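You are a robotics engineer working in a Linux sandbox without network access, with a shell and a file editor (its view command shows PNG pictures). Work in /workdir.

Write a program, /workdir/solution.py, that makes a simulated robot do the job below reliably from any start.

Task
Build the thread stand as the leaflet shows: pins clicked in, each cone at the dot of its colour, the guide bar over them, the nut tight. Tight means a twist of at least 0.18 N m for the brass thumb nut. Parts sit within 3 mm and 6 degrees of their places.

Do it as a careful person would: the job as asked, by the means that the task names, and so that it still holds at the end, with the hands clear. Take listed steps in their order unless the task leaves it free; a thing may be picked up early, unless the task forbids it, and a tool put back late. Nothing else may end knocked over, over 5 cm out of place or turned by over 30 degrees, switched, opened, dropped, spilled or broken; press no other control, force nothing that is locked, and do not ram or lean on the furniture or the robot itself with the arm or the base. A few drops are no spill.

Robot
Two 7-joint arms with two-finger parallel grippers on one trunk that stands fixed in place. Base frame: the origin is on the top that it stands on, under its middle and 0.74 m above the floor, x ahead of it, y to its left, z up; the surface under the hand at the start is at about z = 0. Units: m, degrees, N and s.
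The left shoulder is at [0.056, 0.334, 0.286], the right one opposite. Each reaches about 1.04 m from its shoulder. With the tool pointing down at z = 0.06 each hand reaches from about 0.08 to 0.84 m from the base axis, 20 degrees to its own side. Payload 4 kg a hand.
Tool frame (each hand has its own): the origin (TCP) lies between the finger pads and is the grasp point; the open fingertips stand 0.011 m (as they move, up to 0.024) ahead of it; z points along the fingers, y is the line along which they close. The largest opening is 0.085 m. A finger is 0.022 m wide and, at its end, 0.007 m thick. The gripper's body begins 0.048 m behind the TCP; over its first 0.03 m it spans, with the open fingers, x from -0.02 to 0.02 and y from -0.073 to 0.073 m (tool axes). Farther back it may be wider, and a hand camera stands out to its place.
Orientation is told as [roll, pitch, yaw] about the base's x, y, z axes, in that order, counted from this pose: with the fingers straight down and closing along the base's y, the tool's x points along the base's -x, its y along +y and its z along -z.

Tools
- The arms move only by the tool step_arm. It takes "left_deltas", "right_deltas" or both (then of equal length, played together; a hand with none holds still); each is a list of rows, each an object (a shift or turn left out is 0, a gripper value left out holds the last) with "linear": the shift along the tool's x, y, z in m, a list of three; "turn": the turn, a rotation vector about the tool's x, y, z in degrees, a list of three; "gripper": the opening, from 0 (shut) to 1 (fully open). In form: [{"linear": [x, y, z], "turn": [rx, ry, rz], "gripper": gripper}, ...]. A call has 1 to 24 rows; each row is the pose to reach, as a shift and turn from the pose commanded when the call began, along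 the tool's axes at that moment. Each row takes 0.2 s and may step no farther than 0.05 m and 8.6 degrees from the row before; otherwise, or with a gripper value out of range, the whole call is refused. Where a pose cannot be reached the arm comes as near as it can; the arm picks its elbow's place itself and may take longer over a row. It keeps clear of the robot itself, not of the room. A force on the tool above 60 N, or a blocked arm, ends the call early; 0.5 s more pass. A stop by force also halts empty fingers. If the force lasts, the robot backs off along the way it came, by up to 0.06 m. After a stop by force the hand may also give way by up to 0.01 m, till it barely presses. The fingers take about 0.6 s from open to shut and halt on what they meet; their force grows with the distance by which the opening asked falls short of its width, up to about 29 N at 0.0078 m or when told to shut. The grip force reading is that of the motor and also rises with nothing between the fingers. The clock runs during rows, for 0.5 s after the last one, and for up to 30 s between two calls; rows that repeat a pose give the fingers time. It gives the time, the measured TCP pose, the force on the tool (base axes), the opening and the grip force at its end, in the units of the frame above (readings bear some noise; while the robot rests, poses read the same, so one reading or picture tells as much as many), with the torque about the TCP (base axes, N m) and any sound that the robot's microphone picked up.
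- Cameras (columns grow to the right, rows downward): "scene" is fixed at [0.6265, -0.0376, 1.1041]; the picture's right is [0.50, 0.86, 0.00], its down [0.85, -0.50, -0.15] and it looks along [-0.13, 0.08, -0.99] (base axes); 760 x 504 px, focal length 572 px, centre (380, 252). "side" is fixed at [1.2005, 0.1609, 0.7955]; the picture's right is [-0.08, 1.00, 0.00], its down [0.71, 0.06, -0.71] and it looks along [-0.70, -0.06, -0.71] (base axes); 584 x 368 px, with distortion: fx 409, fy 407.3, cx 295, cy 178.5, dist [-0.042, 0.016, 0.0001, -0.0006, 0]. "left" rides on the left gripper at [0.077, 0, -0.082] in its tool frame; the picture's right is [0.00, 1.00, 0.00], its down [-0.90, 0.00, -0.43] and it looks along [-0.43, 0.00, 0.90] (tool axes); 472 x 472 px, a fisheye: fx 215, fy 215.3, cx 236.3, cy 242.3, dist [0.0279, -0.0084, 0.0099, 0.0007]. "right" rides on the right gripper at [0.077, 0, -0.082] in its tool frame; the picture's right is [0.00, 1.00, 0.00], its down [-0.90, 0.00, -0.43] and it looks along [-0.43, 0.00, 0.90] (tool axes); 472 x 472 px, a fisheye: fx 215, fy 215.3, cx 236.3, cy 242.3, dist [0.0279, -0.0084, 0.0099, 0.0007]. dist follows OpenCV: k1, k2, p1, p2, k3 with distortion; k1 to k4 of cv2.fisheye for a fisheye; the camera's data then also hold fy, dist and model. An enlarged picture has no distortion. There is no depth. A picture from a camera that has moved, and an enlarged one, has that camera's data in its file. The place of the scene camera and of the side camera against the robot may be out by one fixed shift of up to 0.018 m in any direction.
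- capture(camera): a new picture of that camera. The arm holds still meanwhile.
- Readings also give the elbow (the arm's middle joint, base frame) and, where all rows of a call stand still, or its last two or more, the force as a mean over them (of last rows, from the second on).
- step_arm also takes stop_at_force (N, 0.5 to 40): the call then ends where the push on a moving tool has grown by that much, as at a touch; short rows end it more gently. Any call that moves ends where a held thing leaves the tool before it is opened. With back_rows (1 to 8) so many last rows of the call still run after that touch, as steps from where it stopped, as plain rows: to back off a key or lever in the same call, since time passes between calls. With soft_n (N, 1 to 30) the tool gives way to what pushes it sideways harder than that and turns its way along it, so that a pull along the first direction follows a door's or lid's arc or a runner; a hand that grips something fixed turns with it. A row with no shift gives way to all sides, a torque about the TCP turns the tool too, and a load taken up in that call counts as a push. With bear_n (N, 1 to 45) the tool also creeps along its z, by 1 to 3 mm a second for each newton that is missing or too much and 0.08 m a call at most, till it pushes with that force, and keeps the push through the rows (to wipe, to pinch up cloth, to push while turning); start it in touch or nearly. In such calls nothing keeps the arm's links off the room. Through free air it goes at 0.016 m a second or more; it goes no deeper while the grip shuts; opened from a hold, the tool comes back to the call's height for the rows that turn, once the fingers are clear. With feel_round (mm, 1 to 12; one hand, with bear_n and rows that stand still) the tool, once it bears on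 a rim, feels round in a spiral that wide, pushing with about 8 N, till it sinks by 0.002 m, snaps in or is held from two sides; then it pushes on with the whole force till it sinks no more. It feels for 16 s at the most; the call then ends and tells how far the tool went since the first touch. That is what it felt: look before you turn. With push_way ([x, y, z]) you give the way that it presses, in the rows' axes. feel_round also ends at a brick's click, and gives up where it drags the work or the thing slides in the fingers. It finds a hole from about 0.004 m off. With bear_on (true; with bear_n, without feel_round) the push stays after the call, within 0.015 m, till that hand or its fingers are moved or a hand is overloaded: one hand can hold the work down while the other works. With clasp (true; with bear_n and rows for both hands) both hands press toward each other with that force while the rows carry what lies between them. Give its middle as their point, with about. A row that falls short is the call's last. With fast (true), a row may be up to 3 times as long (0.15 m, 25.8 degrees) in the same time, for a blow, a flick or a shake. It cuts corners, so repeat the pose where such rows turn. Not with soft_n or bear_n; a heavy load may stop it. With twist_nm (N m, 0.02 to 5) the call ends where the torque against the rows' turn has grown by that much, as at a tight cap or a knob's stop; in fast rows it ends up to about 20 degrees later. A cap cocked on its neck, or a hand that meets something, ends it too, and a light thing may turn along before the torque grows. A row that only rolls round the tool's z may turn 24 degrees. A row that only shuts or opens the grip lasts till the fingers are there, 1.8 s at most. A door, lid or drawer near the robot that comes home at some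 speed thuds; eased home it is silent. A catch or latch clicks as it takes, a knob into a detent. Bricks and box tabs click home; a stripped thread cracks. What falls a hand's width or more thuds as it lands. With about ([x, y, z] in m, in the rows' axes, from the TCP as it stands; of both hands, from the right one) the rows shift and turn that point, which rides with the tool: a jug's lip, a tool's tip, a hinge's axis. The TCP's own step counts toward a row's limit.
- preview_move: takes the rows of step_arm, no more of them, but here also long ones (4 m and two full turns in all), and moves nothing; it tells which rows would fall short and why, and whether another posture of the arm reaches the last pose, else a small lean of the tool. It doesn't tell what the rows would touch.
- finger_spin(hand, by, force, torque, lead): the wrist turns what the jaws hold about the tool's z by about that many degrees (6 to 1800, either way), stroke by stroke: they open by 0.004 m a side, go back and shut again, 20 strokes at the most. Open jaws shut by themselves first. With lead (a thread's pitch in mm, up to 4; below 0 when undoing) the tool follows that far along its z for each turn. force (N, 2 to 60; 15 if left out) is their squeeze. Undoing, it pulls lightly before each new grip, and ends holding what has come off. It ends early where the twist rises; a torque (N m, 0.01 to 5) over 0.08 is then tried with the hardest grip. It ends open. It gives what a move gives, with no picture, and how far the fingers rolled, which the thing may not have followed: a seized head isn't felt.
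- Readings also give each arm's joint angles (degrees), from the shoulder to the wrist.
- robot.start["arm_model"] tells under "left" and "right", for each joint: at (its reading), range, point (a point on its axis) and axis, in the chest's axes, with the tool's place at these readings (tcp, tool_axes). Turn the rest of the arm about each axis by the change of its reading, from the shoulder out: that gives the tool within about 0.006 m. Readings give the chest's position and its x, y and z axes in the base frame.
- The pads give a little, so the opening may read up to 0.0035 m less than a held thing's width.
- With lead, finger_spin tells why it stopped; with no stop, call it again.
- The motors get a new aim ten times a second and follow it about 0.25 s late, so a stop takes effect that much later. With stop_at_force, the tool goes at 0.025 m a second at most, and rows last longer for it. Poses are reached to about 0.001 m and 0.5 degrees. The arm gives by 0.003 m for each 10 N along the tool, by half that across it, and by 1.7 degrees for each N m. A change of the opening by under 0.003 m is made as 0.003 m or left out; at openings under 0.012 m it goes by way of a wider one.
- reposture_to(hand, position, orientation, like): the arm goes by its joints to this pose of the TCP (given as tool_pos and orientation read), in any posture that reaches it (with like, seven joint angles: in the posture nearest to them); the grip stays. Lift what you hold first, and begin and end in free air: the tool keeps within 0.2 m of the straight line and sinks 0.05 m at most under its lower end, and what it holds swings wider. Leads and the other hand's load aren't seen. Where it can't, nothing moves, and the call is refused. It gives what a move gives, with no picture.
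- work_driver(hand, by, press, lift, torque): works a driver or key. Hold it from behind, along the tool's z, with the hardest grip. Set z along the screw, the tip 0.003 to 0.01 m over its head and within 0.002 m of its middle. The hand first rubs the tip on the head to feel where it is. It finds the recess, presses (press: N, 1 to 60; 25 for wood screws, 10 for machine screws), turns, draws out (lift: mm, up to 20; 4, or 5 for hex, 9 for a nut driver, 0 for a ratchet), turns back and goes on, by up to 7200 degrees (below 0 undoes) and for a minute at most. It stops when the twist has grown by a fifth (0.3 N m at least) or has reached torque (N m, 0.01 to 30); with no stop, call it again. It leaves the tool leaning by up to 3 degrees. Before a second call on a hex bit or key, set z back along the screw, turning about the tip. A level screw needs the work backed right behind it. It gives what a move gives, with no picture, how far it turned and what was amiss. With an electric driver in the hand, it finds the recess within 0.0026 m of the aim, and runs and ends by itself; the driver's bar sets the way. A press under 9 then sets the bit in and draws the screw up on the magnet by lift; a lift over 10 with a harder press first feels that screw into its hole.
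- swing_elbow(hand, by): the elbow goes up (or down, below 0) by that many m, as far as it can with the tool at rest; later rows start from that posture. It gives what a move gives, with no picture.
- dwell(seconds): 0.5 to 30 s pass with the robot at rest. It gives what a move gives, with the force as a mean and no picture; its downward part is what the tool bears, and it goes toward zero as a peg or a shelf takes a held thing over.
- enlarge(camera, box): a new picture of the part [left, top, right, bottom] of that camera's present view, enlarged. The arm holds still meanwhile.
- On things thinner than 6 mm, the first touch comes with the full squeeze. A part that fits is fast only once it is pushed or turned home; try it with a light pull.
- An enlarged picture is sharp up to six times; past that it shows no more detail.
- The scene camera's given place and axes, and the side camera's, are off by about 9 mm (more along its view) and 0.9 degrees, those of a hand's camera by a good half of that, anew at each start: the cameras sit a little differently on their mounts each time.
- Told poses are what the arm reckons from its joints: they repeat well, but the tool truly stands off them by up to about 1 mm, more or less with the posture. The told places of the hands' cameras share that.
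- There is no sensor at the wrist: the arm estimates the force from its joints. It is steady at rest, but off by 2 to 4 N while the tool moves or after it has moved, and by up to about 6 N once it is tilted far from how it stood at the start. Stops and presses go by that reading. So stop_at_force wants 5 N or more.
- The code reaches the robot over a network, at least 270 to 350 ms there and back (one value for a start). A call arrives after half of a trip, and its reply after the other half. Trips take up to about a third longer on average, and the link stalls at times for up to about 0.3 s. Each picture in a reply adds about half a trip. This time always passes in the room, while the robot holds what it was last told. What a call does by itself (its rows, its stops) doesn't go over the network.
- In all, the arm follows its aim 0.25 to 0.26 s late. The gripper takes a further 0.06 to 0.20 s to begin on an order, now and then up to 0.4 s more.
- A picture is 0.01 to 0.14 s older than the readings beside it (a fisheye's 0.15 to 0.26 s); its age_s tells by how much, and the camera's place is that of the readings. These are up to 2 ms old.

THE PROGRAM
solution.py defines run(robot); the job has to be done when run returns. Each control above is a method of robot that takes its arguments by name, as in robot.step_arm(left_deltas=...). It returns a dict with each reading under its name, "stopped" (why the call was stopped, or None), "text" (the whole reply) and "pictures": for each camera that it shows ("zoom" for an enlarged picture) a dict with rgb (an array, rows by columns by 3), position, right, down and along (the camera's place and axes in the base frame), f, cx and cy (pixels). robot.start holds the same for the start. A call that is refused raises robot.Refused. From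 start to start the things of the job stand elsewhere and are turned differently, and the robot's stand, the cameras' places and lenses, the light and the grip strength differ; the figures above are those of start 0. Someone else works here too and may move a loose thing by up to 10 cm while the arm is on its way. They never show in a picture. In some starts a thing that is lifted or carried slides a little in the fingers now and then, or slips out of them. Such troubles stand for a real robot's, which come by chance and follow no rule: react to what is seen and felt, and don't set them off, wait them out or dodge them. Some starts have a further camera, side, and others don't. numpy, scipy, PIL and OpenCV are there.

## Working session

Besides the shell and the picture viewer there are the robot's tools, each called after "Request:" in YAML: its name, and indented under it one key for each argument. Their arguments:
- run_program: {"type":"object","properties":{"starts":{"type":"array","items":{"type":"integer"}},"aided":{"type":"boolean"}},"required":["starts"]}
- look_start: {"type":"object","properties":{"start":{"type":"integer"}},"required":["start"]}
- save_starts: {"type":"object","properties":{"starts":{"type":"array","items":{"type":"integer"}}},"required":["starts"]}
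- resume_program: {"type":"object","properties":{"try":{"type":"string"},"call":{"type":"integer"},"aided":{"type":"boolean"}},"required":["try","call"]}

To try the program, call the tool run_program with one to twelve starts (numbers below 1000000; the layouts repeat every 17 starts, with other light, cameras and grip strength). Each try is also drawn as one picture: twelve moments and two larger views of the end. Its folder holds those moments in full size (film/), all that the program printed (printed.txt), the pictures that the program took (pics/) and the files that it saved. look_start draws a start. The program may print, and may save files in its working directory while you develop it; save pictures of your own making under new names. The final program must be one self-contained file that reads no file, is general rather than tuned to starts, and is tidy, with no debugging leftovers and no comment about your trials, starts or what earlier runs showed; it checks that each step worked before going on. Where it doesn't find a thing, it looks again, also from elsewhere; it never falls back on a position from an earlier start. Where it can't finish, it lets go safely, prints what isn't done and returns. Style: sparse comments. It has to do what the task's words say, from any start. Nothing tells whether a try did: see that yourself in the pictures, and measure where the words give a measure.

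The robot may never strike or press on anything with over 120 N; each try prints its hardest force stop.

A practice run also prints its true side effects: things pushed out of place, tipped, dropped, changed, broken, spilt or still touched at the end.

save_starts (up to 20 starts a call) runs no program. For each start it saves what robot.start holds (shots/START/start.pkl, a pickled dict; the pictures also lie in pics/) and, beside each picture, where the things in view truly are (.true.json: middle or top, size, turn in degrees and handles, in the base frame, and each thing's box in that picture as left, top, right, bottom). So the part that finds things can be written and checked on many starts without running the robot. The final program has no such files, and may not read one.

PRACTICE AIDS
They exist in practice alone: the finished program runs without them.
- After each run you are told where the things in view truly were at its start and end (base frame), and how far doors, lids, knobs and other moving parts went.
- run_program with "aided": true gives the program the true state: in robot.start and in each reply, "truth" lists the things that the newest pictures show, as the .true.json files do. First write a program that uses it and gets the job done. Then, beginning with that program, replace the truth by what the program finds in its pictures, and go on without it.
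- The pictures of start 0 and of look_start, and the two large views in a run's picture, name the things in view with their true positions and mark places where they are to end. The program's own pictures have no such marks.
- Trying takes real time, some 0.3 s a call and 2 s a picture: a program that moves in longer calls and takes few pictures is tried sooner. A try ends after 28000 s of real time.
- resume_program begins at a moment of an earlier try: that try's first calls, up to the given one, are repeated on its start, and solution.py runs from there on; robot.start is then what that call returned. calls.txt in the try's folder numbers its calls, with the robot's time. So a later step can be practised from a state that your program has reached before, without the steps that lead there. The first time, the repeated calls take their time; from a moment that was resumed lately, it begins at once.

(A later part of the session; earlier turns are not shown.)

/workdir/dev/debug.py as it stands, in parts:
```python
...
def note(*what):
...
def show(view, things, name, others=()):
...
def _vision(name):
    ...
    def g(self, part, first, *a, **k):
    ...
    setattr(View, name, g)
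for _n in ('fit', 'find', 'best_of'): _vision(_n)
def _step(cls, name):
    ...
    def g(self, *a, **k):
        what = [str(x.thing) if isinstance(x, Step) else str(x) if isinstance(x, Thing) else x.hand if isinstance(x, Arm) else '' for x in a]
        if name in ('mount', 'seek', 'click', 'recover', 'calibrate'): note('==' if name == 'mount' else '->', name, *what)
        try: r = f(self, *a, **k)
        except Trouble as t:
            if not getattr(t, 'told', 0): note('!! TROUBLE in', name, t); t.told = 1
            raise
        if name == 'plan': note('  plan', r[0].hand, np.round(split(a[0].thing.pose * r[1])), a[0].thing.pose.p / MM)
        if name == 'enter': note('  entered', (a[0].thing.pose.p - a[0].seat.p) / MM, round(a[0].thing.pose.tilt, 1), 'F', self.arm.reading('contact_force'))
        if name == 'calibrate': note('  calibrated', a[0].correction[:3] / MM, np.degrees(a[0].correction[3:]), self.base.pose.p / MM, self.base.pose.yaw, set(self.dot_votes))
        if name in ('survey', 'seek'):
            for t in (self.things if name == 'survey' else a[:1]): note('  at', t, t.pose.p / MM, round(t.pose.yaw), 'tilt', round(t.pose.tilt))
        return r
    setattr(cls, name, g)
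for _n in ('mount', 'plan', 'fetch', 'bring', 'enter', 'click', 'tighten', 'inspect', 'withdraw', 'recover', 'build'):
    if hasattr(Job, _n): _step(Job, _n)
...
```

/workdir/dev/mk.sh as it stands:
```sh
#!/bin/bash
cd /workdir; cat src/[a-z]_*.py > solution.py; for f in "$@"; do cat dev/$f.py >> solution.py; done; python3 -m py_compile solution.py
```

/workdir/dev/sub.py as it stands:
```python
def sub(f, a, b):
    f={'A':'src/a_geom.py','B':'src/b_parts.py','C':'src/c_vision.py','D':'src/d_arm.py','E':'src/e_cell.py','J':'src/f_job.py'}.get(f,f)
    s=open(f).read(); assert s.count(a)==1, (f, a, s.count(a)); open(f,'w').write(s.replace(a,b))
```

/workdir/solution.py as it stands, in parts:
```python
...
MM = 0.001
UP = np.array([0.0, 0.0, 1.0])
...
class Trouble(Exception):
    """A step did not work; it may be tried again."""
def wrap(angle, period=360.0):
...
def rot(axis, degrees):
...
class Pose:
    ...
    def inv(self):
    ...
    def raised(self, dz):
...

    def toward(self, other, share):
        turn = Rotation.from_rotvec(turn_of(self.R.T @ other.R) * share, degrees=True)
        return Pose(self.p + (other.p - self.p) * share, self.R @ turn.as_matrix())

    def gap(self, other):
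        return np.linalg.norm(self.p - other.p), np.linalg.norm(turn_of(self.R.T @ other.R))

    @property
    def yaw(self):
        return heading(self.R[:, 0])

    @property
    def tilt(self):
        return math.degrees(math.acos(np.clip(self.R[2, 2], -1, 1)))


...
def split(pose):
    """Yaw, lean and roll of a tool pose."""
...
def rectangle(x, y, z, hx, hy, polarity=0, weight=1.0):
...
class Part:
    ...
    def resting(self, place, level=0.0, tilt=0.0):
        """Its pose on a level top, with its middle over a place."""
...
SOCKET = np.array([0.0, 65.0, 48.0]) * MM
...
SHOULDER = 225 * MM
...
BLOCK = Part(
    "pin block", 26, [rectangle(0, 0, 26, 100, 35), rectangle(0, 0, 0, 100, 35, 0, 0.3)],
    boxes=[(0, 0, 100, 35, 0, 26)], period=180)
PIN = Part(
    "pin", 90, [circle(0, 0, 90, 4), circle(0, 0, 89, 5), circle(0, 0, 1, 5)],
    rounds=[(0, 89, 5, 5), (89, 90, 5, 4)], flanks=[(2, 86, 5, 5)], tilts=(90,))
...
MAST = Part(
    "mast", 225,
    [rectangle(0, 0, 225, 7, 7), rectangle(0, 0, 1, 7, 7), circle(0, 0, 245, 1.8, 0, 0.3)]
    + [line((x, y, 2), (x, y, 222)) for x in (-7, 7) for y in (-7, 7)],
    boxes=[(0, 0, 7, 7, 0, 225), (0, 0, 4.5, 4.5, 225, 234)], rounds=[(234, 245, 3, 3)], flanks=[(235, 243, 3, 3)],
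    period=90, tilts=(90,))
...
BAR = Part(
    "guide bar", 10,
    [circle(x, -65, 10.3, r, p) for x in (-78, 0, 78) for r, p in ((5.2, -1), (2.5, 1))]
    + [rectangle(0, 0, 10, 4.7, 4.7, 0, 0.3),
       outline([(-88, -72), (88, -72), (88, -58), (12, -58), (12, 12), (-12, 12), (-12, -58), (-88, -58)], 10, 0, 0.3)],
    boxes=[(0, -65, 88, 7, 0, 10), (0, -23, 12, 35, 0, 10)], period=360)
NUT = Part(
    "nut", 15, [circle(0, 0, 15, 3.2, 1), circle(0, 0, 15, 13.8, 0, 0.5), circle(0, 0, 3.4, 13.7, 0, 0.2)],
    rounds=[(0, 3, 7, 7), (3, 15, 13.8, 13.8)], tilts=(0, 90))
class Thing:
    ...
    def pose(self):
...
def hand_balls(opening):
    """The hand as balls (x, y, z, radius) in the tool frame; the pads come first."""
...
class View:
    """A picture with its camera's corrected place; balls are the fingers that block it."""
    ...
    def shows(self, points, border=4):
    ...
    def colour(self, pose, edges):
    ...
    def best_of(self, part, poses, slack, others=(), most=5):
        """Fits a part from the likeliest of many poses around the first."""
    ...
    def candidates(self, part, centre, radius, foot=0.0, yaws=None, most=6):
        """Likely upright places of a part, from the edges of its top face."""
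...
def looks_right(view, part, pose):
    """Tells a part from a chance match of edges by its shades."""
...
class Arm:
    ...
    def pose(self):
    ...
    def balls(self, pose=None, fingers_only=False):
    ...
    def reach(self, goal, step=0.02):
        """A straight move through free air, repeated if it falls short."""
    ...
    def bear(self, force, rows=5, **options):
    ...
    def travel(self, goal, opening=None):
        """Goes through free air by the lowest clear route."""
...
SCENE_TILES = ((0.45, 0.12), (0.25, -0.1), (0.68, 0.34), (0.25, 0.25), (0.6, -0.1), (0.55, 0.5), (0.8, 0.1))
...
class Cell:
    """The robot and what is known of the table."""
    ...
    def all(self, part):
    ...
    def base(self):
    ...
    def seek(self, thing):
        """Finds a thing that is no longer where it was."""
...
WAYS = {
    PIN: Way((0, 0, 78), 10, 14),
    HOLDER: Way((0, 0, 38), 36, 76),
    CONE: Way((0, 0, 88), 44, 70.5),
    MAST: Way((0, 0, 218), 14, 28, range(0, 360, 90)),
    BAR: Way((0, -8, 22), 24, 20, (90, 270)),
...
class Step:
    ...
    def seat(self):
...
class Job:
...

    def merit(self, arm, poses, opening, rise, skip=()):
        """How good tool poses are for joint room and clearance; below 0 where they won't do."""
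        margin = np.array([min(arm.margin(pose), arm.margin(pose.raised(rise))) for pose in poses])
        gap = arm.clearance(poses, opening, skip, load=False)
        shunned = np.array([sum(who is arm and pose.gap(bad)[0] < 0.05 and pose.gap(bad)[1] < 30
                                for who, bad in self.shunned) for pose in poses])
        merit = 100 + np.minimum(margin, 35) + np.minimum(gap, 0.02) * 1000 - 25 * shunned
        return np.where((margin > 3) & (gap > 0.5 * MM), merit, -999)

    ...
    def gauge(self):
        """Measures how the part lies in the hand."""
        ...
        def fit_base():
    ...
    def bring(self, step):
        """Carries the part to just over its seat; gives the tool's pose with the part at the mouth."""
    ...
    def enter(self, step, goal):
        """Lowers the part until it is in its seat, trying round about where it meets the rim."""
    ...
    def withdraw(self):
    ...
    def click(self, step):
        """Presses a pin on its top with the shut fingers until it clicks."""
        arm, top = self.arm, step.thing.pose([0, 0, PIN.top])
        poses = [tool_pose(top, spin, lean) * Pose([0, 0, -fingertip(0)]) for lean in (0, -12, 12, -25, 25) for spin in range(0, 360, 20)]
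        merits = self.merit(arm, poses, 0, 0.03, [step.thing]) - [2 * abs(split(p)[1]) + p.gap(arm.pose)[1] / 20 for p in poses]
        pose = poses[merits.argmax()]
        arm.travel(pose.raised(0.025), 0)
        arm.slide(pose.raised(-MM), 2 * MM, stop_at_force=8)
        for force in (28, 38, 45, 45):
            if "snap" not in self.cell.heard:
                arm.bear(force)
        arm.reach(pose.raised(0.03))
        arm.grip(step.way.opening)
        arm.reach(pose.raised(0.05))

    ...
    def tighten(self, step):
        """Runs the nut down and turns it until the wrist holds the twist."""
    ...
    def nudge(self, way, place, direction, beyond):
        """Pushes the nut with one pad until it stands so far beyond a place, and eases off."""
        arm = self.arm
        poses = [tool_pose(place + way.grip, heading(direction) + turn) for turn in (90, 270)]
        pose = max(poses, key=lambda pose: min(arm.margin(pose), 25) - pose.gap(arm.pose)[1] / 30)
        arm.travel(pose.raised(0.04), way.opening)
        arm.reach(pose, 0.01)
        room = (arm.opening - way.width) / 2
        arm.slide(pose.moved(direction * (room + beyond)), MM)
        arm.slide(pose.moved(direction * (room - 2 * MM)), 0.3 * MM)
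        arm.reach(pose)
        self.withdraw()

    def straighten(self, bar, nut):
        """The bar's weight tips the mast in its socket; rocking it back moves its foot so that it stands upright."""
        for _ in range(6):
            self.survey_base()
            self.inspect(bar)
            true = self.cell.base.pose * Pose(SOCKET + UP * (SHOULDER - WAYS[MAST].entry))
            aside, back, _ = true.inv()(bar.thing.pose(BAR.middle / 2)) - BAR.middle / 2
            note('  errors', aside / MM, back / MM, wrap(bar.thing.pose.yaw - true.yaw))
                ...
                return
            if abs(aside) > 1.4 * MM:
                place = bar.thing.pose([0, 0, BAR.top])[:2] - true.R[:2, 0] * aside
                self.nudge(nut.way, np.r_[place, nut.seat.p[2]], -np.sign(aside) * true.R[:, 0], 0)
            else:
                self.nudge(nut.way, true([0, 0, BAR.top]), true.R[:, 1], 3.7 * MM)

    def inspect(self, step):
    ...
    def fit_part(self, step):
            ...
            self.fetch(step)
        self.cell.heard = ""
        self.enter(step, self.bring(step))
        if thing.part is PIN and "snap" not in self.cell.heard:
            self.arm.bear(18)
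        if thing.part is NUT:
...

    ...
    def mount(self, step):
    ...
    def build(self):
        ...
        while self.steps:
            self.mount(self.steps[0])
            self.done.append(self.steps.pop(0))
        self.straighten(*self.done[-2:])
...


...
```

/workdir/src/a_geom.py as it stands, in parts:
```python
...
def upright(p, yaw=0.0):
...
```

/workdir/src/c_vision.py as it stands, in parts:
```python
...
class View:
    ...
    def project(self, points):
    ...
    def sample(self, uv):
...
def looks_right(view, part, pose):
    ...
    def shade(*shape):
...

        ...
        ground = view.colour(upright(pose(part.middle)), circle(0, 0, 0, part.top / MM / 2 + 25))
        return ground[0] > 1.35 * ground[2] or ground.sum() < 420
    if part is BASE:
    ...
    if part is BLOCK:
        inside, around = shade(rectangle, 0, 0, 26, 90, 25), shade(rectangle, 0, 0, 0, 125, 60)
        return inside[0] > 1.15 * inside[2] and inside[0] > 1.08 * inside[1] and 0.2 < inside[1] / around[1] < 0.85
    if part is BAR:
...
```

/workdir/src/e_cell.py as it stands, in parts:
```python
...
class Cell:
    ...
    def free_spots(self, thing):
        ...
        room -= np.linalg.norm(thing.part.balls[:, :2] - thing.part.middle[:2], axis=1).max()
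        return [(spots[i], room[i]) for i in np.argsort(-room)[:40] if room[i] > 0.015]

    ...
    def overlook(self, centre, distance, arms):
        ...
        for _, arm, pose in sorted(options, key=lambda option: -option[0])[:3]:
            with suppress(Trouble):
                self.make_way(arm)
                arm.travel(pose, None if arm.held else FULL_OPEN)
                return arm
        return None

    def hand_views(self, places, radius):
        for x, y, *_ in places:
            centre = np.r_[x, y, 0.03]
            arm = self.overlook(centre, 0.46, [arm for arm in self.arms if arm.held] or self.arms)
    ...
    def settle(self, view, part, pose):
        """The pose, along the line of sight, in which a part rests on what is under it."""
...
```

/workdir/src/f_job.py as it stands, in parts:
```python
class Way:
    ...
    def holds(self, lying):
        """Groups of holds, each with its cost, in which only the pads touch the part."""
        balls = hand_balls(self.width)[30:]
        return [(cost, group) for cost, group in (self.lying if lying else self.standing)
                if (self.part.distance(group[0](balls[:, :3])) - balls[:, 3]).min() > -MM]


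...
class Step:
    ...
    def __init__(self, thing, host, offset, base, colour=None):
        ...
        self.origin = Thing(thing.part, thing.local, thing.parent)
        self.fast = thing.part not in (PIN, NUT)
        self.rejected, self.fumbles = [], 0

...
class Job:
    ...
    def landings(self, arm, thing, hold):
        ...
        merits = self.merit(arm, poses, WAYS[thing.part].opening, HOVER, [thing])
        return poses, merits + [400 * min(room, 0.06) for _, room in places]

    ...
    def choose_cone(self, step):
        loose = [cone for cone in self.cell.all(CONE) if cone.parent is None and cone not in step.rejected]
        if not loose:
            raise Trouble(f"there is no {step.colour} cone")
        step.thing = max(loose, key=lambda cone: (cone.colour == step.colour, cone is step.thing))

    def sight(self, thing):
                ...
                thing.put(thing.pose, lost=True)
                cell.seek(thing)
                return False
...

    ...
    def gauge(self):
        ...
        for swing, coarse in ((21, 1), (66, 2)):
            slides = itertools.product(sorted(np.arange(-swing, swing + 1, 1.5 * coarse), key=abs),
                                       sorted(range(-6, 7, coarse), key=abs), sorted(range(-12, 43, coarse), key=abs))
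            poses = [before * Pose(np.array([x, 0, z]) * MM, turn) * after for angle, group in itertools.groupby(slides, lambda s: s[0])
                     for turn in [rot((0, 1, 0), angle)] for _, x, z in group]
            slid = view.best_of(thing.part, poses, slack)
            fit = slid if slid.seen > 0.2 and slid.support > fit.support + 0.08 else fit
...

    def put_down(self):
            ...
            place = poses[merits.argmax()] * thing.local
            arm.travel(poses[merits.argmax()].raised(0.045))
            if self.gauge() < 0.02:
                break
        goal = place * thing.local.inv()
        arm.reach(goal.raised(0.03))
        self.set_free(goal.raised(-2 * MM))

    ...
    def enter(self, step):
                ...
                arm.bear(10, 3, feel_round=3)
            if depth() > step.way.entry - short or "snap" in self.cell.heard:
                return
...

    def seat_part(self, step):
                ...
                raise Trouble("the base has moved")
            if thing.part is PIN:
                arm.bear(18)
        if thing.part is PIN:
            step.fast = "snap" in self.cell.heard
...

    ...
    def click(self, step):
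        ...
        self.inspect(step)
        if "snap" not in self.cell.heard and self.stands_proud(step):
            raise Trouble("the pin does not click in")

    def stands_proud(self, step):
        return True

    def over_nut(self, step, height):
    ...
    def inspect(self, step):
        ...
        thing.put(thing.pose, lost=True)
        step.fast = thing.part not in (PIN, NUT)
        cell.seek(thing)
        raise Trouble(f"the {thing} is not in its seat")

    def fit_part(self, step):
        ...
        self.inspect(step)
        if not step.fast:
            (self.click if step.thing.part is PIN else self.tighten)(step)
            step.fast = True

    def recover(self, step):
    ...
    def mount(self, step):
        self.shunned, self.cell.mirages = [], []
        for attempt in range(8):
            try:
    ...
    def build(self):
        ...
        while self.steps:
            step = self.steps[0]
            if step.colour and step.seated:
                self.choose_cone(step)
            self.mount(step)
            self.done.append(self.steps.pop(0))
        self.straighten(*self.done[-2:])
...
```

```bash
cd /workdir && python3 - <<'E'
exec(open('/workdir/dev/sub.py').read())
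sub('J','''        self.fast = thing.part not in (PIN, NUT)
        self.rejected, self.fumbles = [], 0''','''        self.rejected, self.fumbles = [], 0''')
sub('J','''        if not loose:
            raise Trouble(f"there is no {step.colour} cone")''','''        if not loose:
            step.rejected = []
            raise Trouble(f"no {step} is to be seen")''')
sub('J','''            slides = itertools.product(sorted(np.arange(-swing, swing + 1, 1.5 * coarse), key=abs),
                                       sorted(range(-6, 7, coarse), key=abs), sorted(range(-12, 43, coarse), key=abs))
            poses = [before * Pose(np.array([x, 0, z]) * MM, turn) * after for angle, group in itertools.groupby(slides, lambda s: s[0])
                     for turn in [rot((0, 1, 0), angle)] for _, x, z in group]
            slid = view.best_of(thing.part, poses, slack)''','''            shifts = [np.array([x, 0, z]) * MM for x in range(-6, 7, coarse) for z in range(-12, 43, coarse)]
            turns = [rot((0, 1, 0), angle) for angle in np.arange(-swing, swing + 1, 1.5 * coarse)]
            poses = [before * Pose(shift, turn) * after for turn in turns for shift in shifts]
            slid = view.best_of(thing.part, [before * after] + poses, slack)''')
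sub('J','''            arm.travel(poses[merits.argmax()].raised(0.045))
            if self.gauge() < 0.02:
                break
''','''            arm.travel(poses[merits.argmax()].raised(0.045))
            with suppress(Trouble):
                if self.gauge() < 0.02:
                    break
''')
sub('J','''        return poses, merits + [400 * min(room, 0.06) for _, room in places]''','''        return poses, merits + [400 * min(room, 0.06) if room > 0.015 else -999 for _, room in places]''')
sub('E','''[:40] if room[i] > 0.015]''','''[:40]]''')
sub('J','''        self.bring(step)
        self.cell.heard = ""
        self.enter(step)''','''        self.cell.heard = ""
        self.bring(step)
        self.enter(step)''')
sub('J','''        if "snap" not in self.cell.heard:
            fit = self.fit_base()''','''        if not self.clicked:
            fit = self.fit_base()''')
sub('J','''        if thing.part is PIN:
            step.fast = "snap" in self.cell.heard
''','')
sub('J','''short or "snap" in self.cell.heard:''','''short or self.clicked:''')
sub('J','''        self.cell.heard = ""
        arm.travel(pose.raised(0.025), 0)''','''        arm.travel(pose.raised(0.025), 0)''')
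sub('J','''            if "snap" not in self.cell.heard:
                arm.bear(force)''','''            if not self.clicked:
                arm.bear(force)''')
sub('J','''        if "snap" not in self.cell.heard and self.stands_proud(step):
            raise Trouble("the pin does not click in")

    def stands_proud(self, step):
        return True
''','''        if not self.clicked:
            raise Trouble("the pin does not click in")
''')
sub('J','''        step.fast = thing.part not in (PIN, NUT)
        cell.seek(thing)''','''        cell.seek(thing)''')
sub('J','''        if not step.fast:
            (self.click if step.thing.part is PIN else self.tighten)(step)
            step.fast = True
''','''        if step.thing.part is PIN and not self.clicked:
            self.click(step)
        if step.thing.part is NUT:
            self.tighten(step)
''')
sub('J','''        self.shunned, self.cell.mirages = [], []
''','''        self.shunned, self.cell.mirages, self.cell.heard = [], [], ""
        if step.colour:
            self.choose_cone(step)
''')
sub('J','''            step = self.steps[0]
            if step.colour and step.seated:
                self.choose_cone(step)
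            self.mount(step)
''','''            self.mount(self.steps[0])
''')
sub('J','''    def merit(self, arm, poses, opening, rise, skip=()):''','''    @property
    def clicked(self):
        return "snap" in self.cell.heard

    def merit(self, arm, poses, opening, rise, skip=()):''')
sub('J','''            if abs(aside) > 1.4 * MM:
                place = bar.thing.pose([0, 0, BAR.top])[:2] - true.R[:2, 0] * aside
                self.nudge(nut.way, np.r_[place, nut.seat.p[2]], -np.sign(aside) * true.R[:, 0], 0)
            else:
                self.nudge(nut.way, true([0, 0, BAR.top]), true.R[:, 1], 3.7 * MM)
''','''            with suppress(Trouble):
                if abs(aside) > 1.4 * MM:
                    place = bar.thing.pose([0, 0, BAR.top])[:2] - true.R[:2, 0] * aside
                    self.nudge(nut.way, np.r_[place, nut.seat.p[2]], -np.sign(aside) * true.R[:, 0], 0)
                else:
                    self.nudge(nut.way, true([0, 0, BAR.top]), true.R[:, 1], 3.7 * MM)
            self.withdraw()
        raise Trouble("the mast still leans")
''')
sub('J','''        arm.reach(pose)
        self.withdraw()

    def straighten''','''        arm.reach(pose)

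    def straighten''')

sub('dev/debug.py','''for _n in ('fit', 'find', 'best_of'): _vision(_n)''','''for _n in ('fit', 'best_of'): _vision(_n)
_match = Cell.match
def match(self, view, part, guess, *a, **k):
    DEPTH[0] += 1
    try: r = _match(self, view, part, guess, *a, **k)
    finally: DEPTH[0] -= 1
    who = sys._getframe(1).f_code.co_name
    for x in r[:1 if who != 'spot' else 4]:
        note('   ', who, part.name, x.pose.p / MM if who == 'spot' else (x.pose.p - guess.p) / MM, 'tilt', round(x.pose.tilt), 'dz', round((x.seen_at.p[2] - x.pose.p[2]) / MM, 1), 'sup', round(float(x.support), 2), 'seen', round(float(x.seen), 2), x.colour or '')
    if not r: note('   ', who, part.name, 'lying' if guess.lying else '', 'nothing')
    if who != 'spot' or (view.tool and r): show(view, [(part, x.pose) for x in r[:1 if who != 'spot' else 4]], who + '_' + part.name[:4] + 'L' * guess.lying)
    return r
Cell.match = match''')
sub('dev/debug.py','''        what = [str(x.thing) if isinstance(x, Step) else''','''        what = [str(x) if isinstance(x, Step) else''')
sub('dev/debug.py','''if name in ('mount', 'seek', 'click', 'recover', 'calibrate'):''','''if name in ('mount', 'seek', 'click', 'recover', 'calibrate', 'put_down', 'leave'):''')
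sub('dev/debug.py','''        if name == 'enter':''','''        if name == 'gauge' and r > 0.003: note('  SLID', r / MM)
        if name == 'twist': note('  twist', r)
        if name == 'seen_in_seat' and a[0].thing.part is BAR:
            true = self.cell.base.pose * Pose(SOCKET + UP * (SHOULDER - WAYS[MAST].entry))
            note('  errors', (true.inv()(a[0].thing.pose(BAR.middle / 2)) - BAR.middle / 2) / MM, wrap(a[0].thing.pose.yaw - true.yaw))
        if name == 'seen_in_seat' and a[0].thing.part is NUT: note('  nut height', (a[0].thing.pose.p[2] - a[0].seat.p[2]) / MM)
        if name == 'seen_in_seat' and not r: note('  UNSEEN')
        if name == 'enter':''')
sub('dev/debug.py',"""'withdraw', 'recover', 'build'):""","""'withdraw', 'recover', 'build', 'put_down', 'leave', 'gauge', 'twist', 'seen_in_seat', 'seat_part'):""")
sub('dev/debug.py',"""np.round(split(a[0].thing.pose * r[1])), a[0]""","""np.round(split(a[0].thing.pose * r[1])), 'hold', np.round(split(r[1])), r[1].p / MM, a[0]""")
E
cat > dev/sm.sh <<'EOF'
#!/bin/bash
# summary of a batch: sm.sh 023
cd /workdir; for d in $(ls -d runs/$1_* | sort -t t -k3 -n); do echo "## $d $(grep -c '== mount' $d/log.txt) mounts; $(tail -1 $d/log.txt | cut -c1-10); $(grep errors $d/log.txt | tail -1 | cut -d' ' -f5-)"; grep -h '!!\|-> seek\|-> click\|-> put\|calibrate right\|SLID\|UNSEEN\|heard: [^s]\|left the\|state not' $d/log.txt | sed -E 's/ q( -?[0-9]+){7}//; s/  +/ /g' | cut -c1-${2:-220}; done
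EOF
dev/mk.sh && python3 - <<'E'
exec(open('/workdir/solution.py').read())
np.set_printoptions(precision=1, suppress=True, linewidth=200)
for part, way in WAYS.items():
    print(part.name, len(way.holds(False)), len(way.standing), [(round(split(g[0])[1]), g[0].p/MM) for c,g in way.holds(False)][:7])
    print('   lying', len(way.holds(True)), len(way.lying), [(round(split(g[0])[1]), round(g[0].p[2]/MM)) for c,g in way.holds(True)])
E
python3 tmp/surv.py 023_start10 023_start11 023_start12 023_start13 023_start15 023_start17 023_start18 023_start19 023_start20 023_start21
```

```text
pin 7 7 [(0, array([ 0.,  0., 68.])), (-12, array([ 0.,  0., 68.])), (12, array([ 0.,  0., 68.])), (-25, array([ 0.,  0., 68.])), (25, array([ 0.,  0., 68.])), (-35, array([ 0.,  0., 68.])), (35, array([ 0.,  0., 68.]))]
   lying 20 20 [(45, 75), (-45, 75), (55, 70), (-55, 70), (65, 65), (-65, 65), (75, 61), (-75, 61), (85, 56), (-85, 56), (45, 58), (-45, 58), (55, 53), (-55, 53), (65, 48), (-65, 48), (75, 44), (-75, 44), (85, 39), (-85, 39)]
cone holder 7 7 [(0, array([ 0.,  0., 38.])), (-12, array([ 0.,  0., 38.])), (12, array([ 0.,  0., 38.])), (-25, array([ 0.,  0., 38.])), (25, array([ 0.,  0., 38.])), (-35, array([ 0.,  0., 38.])), (35, array([ 0.,  0., 38.]))]
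   lying 10 10 [(45, 45), (-45, 45), (55, 40), (-55, 40), (65, 36), (-65, 36), (75, 31), (-75, 31), (85, 27), (-85, 27)]
cone 7 7 [(0, array([ 0.,  0., 80.])), (-12, array([ 0.,  0., 80.])), (12, array([ 0.,  0., 80.])), (-25, array([ 0.,  0., 80.])), (25, array([ 0.,  0., 80.])), (-35, array([ 0.,  0., 80.])), (35, array([ 0.,  0., 80.]))]
   lying 10 10 [(45, 82), (-45, 82), (55, 77), (-55, 77), (65, 73), (-65, 73), (75, 69), (-75, 69), (85, 65), (-85, 65)]
mast 7 7 [(0, array([  0.,   0., 208.])), (-12, array([  0.,   0., 208.])), (12, array([  0.,   0., 208.])), (-25, array([  0.,   0., 208.])), (25, array([  0.,   0., 208.])), (-35, array([  0.,   0., 208.])), (35, array([  0.,   0., 208.]))]
   lying 30 30 [(45, 135), (-45, 135), (55, 130), (-55, 130), (65, 125), (-65, 125), (75, 121), (-75, 121), (85, 116), (-85, 116), (45, 175), (-45, 175), (55, 170), (-55, 170), (65, 165), (-65, 165), (75, 161), (-75, 161), (85, 156), (-85, 156), (45, 95), (-45, 95), (55, 90), (-55, 90), (65, 85), (-65, 85), (75, 81), (-75, 81), (85, 76), (-85, 76)]
guide bar 14 14 [(0, array([ 0. , -8. , 25.8])), (0, array([ 0. , -8. , 25.8])), (-12, array([-0. , -9.2, 27.6])), (-12, array([ 0. , -6.8, 27.6])), (12, array([ 0. , -6.8, 27.6])), (12, array([-0. , -9.2, 27.6])), (-25, array([ -0. , -10.9,  28.2]))]
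   lying 0 0 []
nut 1 1 [(0, array([ 0.,  0., 26.]))]
   lying 10 10 [(45, 26), (-45, 26), (55, 24), (-55, 24), (65, 22), (-65, 22), (75, 19), (-75, 19), (85, 15), (-85, 15)]
023_start10 4 15 [('pin block', array([ 296., -116.]), 63), ('mast', array([329., -52.]), 63), ('guide bar', array([ 88., 129.]), 58)]
023_start11 3 15 [('guide bar', array([ 81., -51.]), 45), ('pin block', array([ 229., -159.]), 33), ('mast', array([ 289., -120.]), 33)]
023_start12 7 15 [('guide bar', array([116.,  90.]), 47), ('pin block', array([ 255., -129.]), 34), ('mast', array([314., -89.]), 34)]
023_start13 4 15 [('pin block', array([ 283., -131.]), 62), ('mast', array([318., -68.]), 62), ('guide bar', array([134., 152.]), 14)]
023_start15 3 15 [('pin block', array([ 342., -126.]), 54), ('mast', array([384., -68.]), 54), ('guide bar', array([168., -18.]), 64)]
023_start17 3 15 [('guide bar', array([216.,  -7.]), 56), ('pin block', array([ 326., -182.]), 41), ('mast', array([ 381., -135.]), 41)]
023_start18 3 15 [('guide bar', array([179., -56.]), 63), ('pin block', array([ 308., -172.]), 49), ('mast', array([ 355., -117.]), 49)]
023_start19 7 10 [('guide bar', array([136., -34.]), 45)]
023_start20 3 15 [('guide bar', array([ 98., -36.]), 54), ('pin block', array([ 271., -141.]), 61), ('mast', array([306., -78.]), 61)]
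023_start21 3 15 [('guide bar', array([160., -24.]), 30), ('pin block', array([ 309., -144.]), 46), ('mast', array([359., -93.]), 46)]
```

```bash
cd /workdir && python3 - <<'E'
exec(open('/workdir/dev/sub.py').read())
sub('J','''        balls = hand_balls(self.width)[30:]
''','''        balls = np.array([ball for ball in hand_balls(self.width) if ball[2] < -0.04])
''')
sub('J','''- balls[:, 3]).min() > -MM]''','''- balls[:, 3]).min() > 4 * MM]''')
E
dev/mk.sh; python3 - <<'E'
exec(open('/workdir/solution.py').read())
for part, way in WAYS.items():
    print(part.name, len(way.holds(False)), len(way.standing), len(way.holds(True)), len(way.lying))
E
grep -n "pin block" runs/023_start19/log.txt | head; cat > tmp/s19.py <<'E'
import sys,json,glob,pickle
for f in ('a_geom','b_parts','c_vision','d_arm','e_cell'): exec(open(f'/workdir/src/{f}.py').read())
np.set_printoptions(precision=0, suppress=True, linewidth=200)
def load(f):
    d=json.load(open(f[:-4]+'.json')); d['rgb']=cv2.imread(f)[...,::-1].copy(); return d
c=Cell.__new__(Cell); c.things=[]
for f,t in zip(sorted(glob.glob('runs/023_start19/pics/*_zoom.png'))[:4],SCENE_TILES):
    v=View(load(f)); print(f)
    for fit in v.candidates(BLOCK,BLOCK.resting(np.r_[t,0.03]),0.36,180,8):
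        g=v.fit(BLOCK,c.settle(v,BLOCK,fit.pose),[5*MM,5*MM,0.01,0,0,3],4*MM,[])
        if g.support>0.5:
            print(g.pose.p/MM,round(g.pose.yaw),round(fit.support,2),round(g.support,2),round(g.seen,2),looks_right(v,BLOCK,g.pose),v.shows(g.pose(BLOCK.balls[:,:3])).all(), v.colour(g.pose,rectangle(0,0,26,90,25)), v.colour(g.pose,rectangle(0,0,0,125,60)))
E
python3 tmp/s19.py; grep -o '"name": "pin block"[^}]*' shots/19/pics/000_scene.true.json | head -2; python3 -c "
import json;print([x for x in json.load(open('/workdir/shots/19/pics/000_scene.true.json'))['things'] if 'block' in x['name']])"
```

```text
pin 7 7 20 20
cone holder 7 7 10 10
cone 7 7 10 10
mast 7 7 29 30
guide bar 14 14 0 0
nut 1 1 10 10
18:4 19s     spot find pin block [ 381.35 -127.16   -4.64] 32.0 sup 0.9 seen 0.88
19:4 19s     spot find pin block [ 391.07 -122.77   -1.88] 33.1 sup 0.59 seen 0.88
20:4 19s     spot find pin block [ 402.9  -115.78    3.6 ] 33.1 sup 0.52 seen 0.88
21:4 19s     spot find pin block [397.67 107.33  -0.34] 53.5 sup 0.52 seen 0.88
34:5 19s     spot find pin block [ 382.66 -129.22   -4.66] 32.1 sup 0.61 seen 0.88
35:5 19s     spot find pin block [ 296.21 -308.65    2.1 ] 44.0 sup 0.5 seen 0.88
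36:5 19s     spot find pin block [372.64  84.41  -0.86] 53.5 sup 0.5 seen 0.85
37:5 19s     spot find pin block [ 392.66 -123.46    0.34] 32.1 sup 0.49 seen 0.88
45:6 19s     spot find pin block [522.8  521.33   0.51] 41.2 sup 0.54 seen 0.82
46:6 19s     spot find pin block [758.17 143.72   1.73] 44.1 sup 0.53 seen 0.85
runs/023_start19/pics/006_zoom.png
[ 382. -128.   -4.] 31 0.18 0.66 0.88 False True [103. 115. 112.] [157. 186. 164.]
[ 391. -123.   -1.] 33 0.14 0.58 0.88 False True [104. 115. 107.] [153. 182. 160.]
[393. 111.  -1.] 54 0.13 0.5 0.88 False True [ 73. 118. 148.] [144. 172. 153.]
[398. 107.  -0.] 53 0.12 0.52 0.88 False True [ 74. 117. 149.] [145. 172. 156.]
[276. 282.   2.] -37 0.11 0.5 0.81 False False [167. 204. 186.] [153. 180. 170.]
runs/023_start19/pics/007_zoom.png
[ 381. -127.   -5.] 32 0.18 0.89 0.88 False True [104. 117. 112.] [155. 184. 162.]
[392. 111.  -1.] 54 0.12 0.51 0.88 False True [ 75. 118. 148.] [144. 171. 151.]
[398. 107.  -1.] 53 0.12 0.51 0.88 False True [ 74. 116. 148.] [145. 173. 156.]
runs/023_start19/pics/009_zoom.png
[523. 521.   1.] 41 0.12 0.54 0.82 False False [188. 253. 254.] [172. 209. 184.]
[521. 651.   0.] 42 0.12 0.51 0.74 False False [188. 254. 254.] [166. 200. 179.]
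runs/023_start19/pics/010_zoom.png
[392. 111.  -1.] 54 0.13 0.51 0.88 False True [ 74. 119. 148.] [145. 172. 152.]
[398. 107.  -0.] 53 0.12 0.52 0.88 False False [ 75. 117. 149.] [145. 172. 157.]
"name": "pin block", "centre": [0.358, -0.139, 0.013], "size": [0.2, 0.07, 0.026], "yaw": 33.0, "tilt": 0, "foot_top_z": [0.0, 0.026], "box": [265, 135, 336, 216]
[{'name': 'pin block', 'centre': [0.358, -0.139, 0.013], 'size': [0.2, 0.07, 0.026], 'yaw': 33.0, 'tilt': 0, 'foot_top_z': [0.0, 0.026], 'box': [265, 135, 336, 216]}]
```

```bash
cd /workdir && cat > tmp/wb.py <<'E'
import sys,json,glob,pickle
for f in ('a_geom','b_parts','c_vision','d_arm','e_cell'): exec(open(f'/workdir/src/{f}.py').read())
np.set_printoptions(precision=2, suppress=True, linewidth=200)
def load(f):
    d=json.load(open(f[:-4]+'.json')); d['rgb']=cv2.imread(f)[...,::-1].copy(); return d
for s in range(37):
    t=[x for x in json.load(open(f'shots/{s}/pics/000_scene.true.json'))['things'] if 'base' in x['name']][0]
    c=np.array(t['centre']); out=[]
    for cam in ('scene','left','right'):
        v=View(load(f'shots/{s}/pics/000_{cam}.png'))
        P=upright([c[0],c[1],0],t['yaw'])(np.vstack([rectangle(0,0,0,150,100),rectangle(0,0,0,180,120)])[:,:3]); P=P[v.shows(P)]
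        if len(P)<10: out.append('-'); continue
        col=v.sample(v.project(P)[None])[0]; col=col[col.sum(1)>200]
        m=np.median(col,0); out.append(f'{m.round()} {m[0]/m[2]:.2f} {m[1]/m[2]:.2f}')
    print(s,*out,sep=' | ')
E
python3 tmp/wb.py
```

```text
0 | [181. 141.  96.] 1.89 1.47 | [192. 153. 109.] 1.76 1.40 | [193. 151. 104.] 1.85 1.46
1 | [191. 147. 101.] 1.89 1.45 | [210. 167. 117.] 1.79 1.42 | [217. 162. 110.] 1.96 1.47
2 | [254. 140.  70.] 3.64 2.00 | [187. 147. 101.] 1.85 1.45 | [215. 169. 113.] 1.89 1.49
3 | [198. 147. 104.] 1.90 1.41 | [196. 153. 112.] 1.75 1.37 | [222. 177. 125.] 1.78 1.42
4 | [206. 156. 107.] 1.93 1.47 | [224. 177. 128.] 1.75 1.38 | [236. 183. 128.] 1.84 1.43
5 | [184. 137.  90.] 2.05 1.53 | [217. 163. 115.] 1.88 1.42 | [213. 157. 101.] 2.11 1.56
6 | [185. 144. 105.] 1.76 1.37 | [199. 154. 113.] 1.75 1.36 | [181. 147. 106.] 1.70 1.39
7 | [215. 161. 113.] 1.90 1.43 | [222. 174. 124.] 1.79 1.40 | [222. 177. 128.] 1.73 1.38
8 | [180. 138.  92.] 1.96 1.50 | [228. 184. 130.] 1.75 1.41 | [194. 143.  95.] 2.03 1.50
9 | [196. 159. 117.] 1.68 1.37 | [221. 180. 132.] 1.68 1.37 | [206. 154. 106.] 1.94 1.45
10 | [207. 157. 106.] 1.95 1.48 | [229. 179. 122.] 1.87 1.47 | [185. 143.  97.] 1.91 1.48
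11 | [197. 155. 108.] 1.83 1.43 | [234. 180. 126.] 1.86 1.43 | [238. 184. 124.] 1.93 1.49
12 | [205. 150.  98.] 2.08 1.52 | [186. 143. 100.] 1.86 1.43 | [210. 160. 108.] 1.94 1.48
13 | [195. 146.  95.] 2.05 1.54 | [206. 159. 111.] 1.86 1.44 | [172. 134.  87.] 1.96 1.53
14 | [169. 143. 102.] 1.66 1.41 | [209. 171. 125.] 1.67 1.37 | [226. 184. 133.] 1.70 1.39
15 | [192. 148. 101.] 1.89 1.46 | [203. 154. 105.] 1.94 1.47 | [253. 187. 124.] 2.04 1.51
16 | [196. 156. 137.] 1.43 1.14 | [190. 147. 112.] 1.70 1.32 | [238. 193. 138.] 1.72 1.39
17 | [253. 211. 149.] 1.70 1.41 | [238. 190. 138.] 1.72 1.37 | [223. 176. 120.] 1.86 1.46
18 | [201. 155. 108.] 1.86 1.43 | [215. 167. 119.] 1.81 1.40 | [246. 210. 158.] 1.56 1.33
19 | [149. 178. 152.] 0.98 1.17 | [238. 183. 127.] 1.87 1.44 | [229. 182. 125.] 1.83 1.45
20 | [229. 182. 128.] 1.79 1.43 | [202. 154. 105.] 1.92 1.46 | [254. 225. 148.] 1.71 1.52
21 | [229. 180. 130.] 1.76 1.38 | [210. 165. 114.] 1.85 1.45 | [204. 159. 109.] 1.87 1.46
22 | [235. 180. 126.] 1.86 1.43 | [200. 159. 114.] 1.76 1.40 | [249. 193. 138.] 1.80 1.40
23 | [200. 148.  98.] 2.05 1.52 | [190. 146. 114.] 1.67 1.28 | [195. 148. 106.] 1.85 1.40
24 | [204. 161. 114.] 1.80 1.42 | [210. 162. 115.] 1.82 1.40 | [228. 180. 131.] 1.74 1.37
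25 | [200. 157. 108.] 1.85 1.45 | [191. 151. 102.] 1.87 1.47 | [210. 164. 112.] 1.87 1.46
26 | [202. 161. 116.] 1.75 1.39 | [202. 162. 120.] 1.68 1.35 | [242. 184. 129.] 1.88 1.43
27 | [213. 167. 113.] 1.88 1.48 | [210. 170. 121.] 1.73 1.40 | [222. 172. 114.] 1.95 1.51
28 | [197. 160. 116.] 1.70 1.38 | [206. 162. 118.] 1.74 1.38 | [194. 155. 112.] 1.72 1.38
29 | [187. 144. 100.] 1.86 1.43 | [180. 140.  97.] 1.86 1.45 | [228. 177. 120.] 1.90 1.47
30 | [203. 160. 114.] 1.79 1.41 | [216. 178. 139.] 1.56 1.29 | [212. 175. 127.] 1.67 1.38
31 | [238. 183. 124.] 1.92 1.47 | [228. 181. 127.] 1.79 1.42 | [254. 242. 172.] 1.48 1.41
32 | [238. 185. 125.] 1.91 1.48 | [250. 188. 130.] 1.92 1.44 | [250. 198. 138.] 1.81 1.43
33 | [195. 155. 123.] 1.58 1.26 | [217. 172. 135.] 1.61 1.27 | [253. 207. 175.] 1.45 1.18
34 | [184. 148. 108.] 1.70 1.37 | [212. 170. 123.] 1.72 1.37 | [181. 145. 103.] 1.75 1.41
35 | [201. 164. 123.] 1.63 1.34 | [205. 157. 114.] 1.80 1.38 | [204. 162. 112.] 1.83 1.45
36 | [172. 132.  89.] 1.92 1.47 | [195. 151. 104.] 1.87 1.45 | [205. 157. 107.] 1.92 1.47
```

```bash
cd /workdir && python3 - <<'E'
exec(open('/workdir/dev/sub.py').read())
sub('C','''        inside, around = shade(rectangle, 0, 0, 26, 90, 25), shade(rectangle, 0, 0, 0, 125, 60)
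        return inside[0] > 1.15 * inside[2] and inside[0] > 1.08 * inside[1] and 0.2 < inside[1] / around[1] < 0.85''','''        r, g, b = shade(rectangle, 0, 0, 26, 90, 25) / (shade(rectangle, 0, 0, 0, 125, 60) + 1)
        return r > 0.8 * b and 0.2 < g < 0.85''')
sub('C','''ground[0] > 1.35 * ground[2]''','''ground[0] > 1.28 * ground[2]''')
E
python3 tmp/surv.py $(ls runs | grep -v '^00[2-4]\|^023_start1[0-8]\|^01[0-27-9]\|^02[012]') | cut -c1-150; dev/mk.sh debug
```

```text
006_start0 0 0 []
007_start14 3 15 [('guide bar', array([166.,   8.]), 43), ('pin block', array([ 294., -104.]), 59), ('mast', array([331., -42.]), 59)]
007_start16 3 15 [('guide bar', array([195.,  84.]), 38), ('pin block', array([ 294., -131.]), 32), ('mast', array([355., -93.]), 32)]
007_start2 3 13 [('pin block', array([ 353., -148.]), 33), ('mast', array([ 413., -108.]), 33)]
007_start23 3 15 [('guide bar', array([257.,  82.]), 65), ('pin block', array([ 321., -136.]), 37), ('mast', array([379., -93.]), 37)]
008_start0 3 15 [('guide bar', array([201.,  14.]), 55), ('pin block', array([ 308., -162.]), 40), ('mast', array([ 364., -116.]), 40)]
009_start0 3 15 [('guide bar', array([201.,  14.]), 55), ('pin block', array([ 308., -162.]), 40), ('mast', array([ 364., -116.]), 40)]
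013_start1 3 15 [('guide bar', array([205., -36.]), 63), ('pin block', array([ 334., -149.]), 49), ('mast', array([380., -94.]), 49)]
013_start2 3 15 [('guide bar', array([102., -62.]), 46), ('pin block', array([ 353., -148.]), 33), ('mast', array([ 413., -108.]), 33)]
014_start2 0 0 []
015_start3 3 15 [('guide bar', array([108., -22.]), 54), ('pin block', array([ 279., -129.]), 61), ('mast', array([314., -66.]), 61)]
015_start4 3 15 [('pin block', array([ 309., -124.]), 48), ('mast', array([357., -71.]), 48), ('guide bar', array([154.,  -9.]), 32)]
015_start5 3 15 [('pin block', array([ 387., -133.]), 40), ('mast', array([442., -86.]), 40), ('guide bar', array([ 91., -19.]), 47)]
015_start6 3 15 [('guide bar', array([210., 100.]), 65), ('pin block', array([ 276., -123.]), 37), ('mast', array([334., -80.]), 37)]
015_start7 3 15 [('guide bar', array([185.,  12.]), 31), ('pin block', array([ 286., -124.]), 43), ('mast', array([339., -75.]), 43)]
015_start8 5 15 [('guide bar', array([145.,  20.]), 38), ('pin block', array([ 347., -132.]), 54), ('mast', array([389., -74.]), 54)]
016_start3 3 15 [('guide bar', array([108., -22.]), 54), ('pin block', array([ 279., -129.]), 61), ('mast', array([314., -66.]), 61)]
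016_start9 3 15 [('guide bar', array([158.,  74.]), 52), ('pin block', array([ 267., -113.]), 37), ('mast', array([325., -70.]), 37)]
023_start19 7 15 [('guide bar', array([136., -34.]), 45), ('pin block', array([ 384., -126.]), 32), ('mast', array([445., -88.]), 32)]
023_start20 3 15 [('guide bar', array([ 98., -36.]), 54), ('pin block', array([ 271., -141.]), 61), ('mast', array([306., -78.]), 61)]
023_start21 3 15 [('guide bar', array([160., -24.]), 30), ('pin block', array([ 309., -144.]), 46), ('mast', array([359., -93.]), 46)]
024_start1 3 15 [('guide bar', array([205., -36.]), 63), ('pin block', array([ 334., -149.]), 49), ('mast', array([380., -94.]), 49)]
024_start6 3 15 [('guide bar', array([210., 100.]), 65), ('pin block', array([ 276., -123.]), 37), ('mast', array([334., -80.]), 37)]
```

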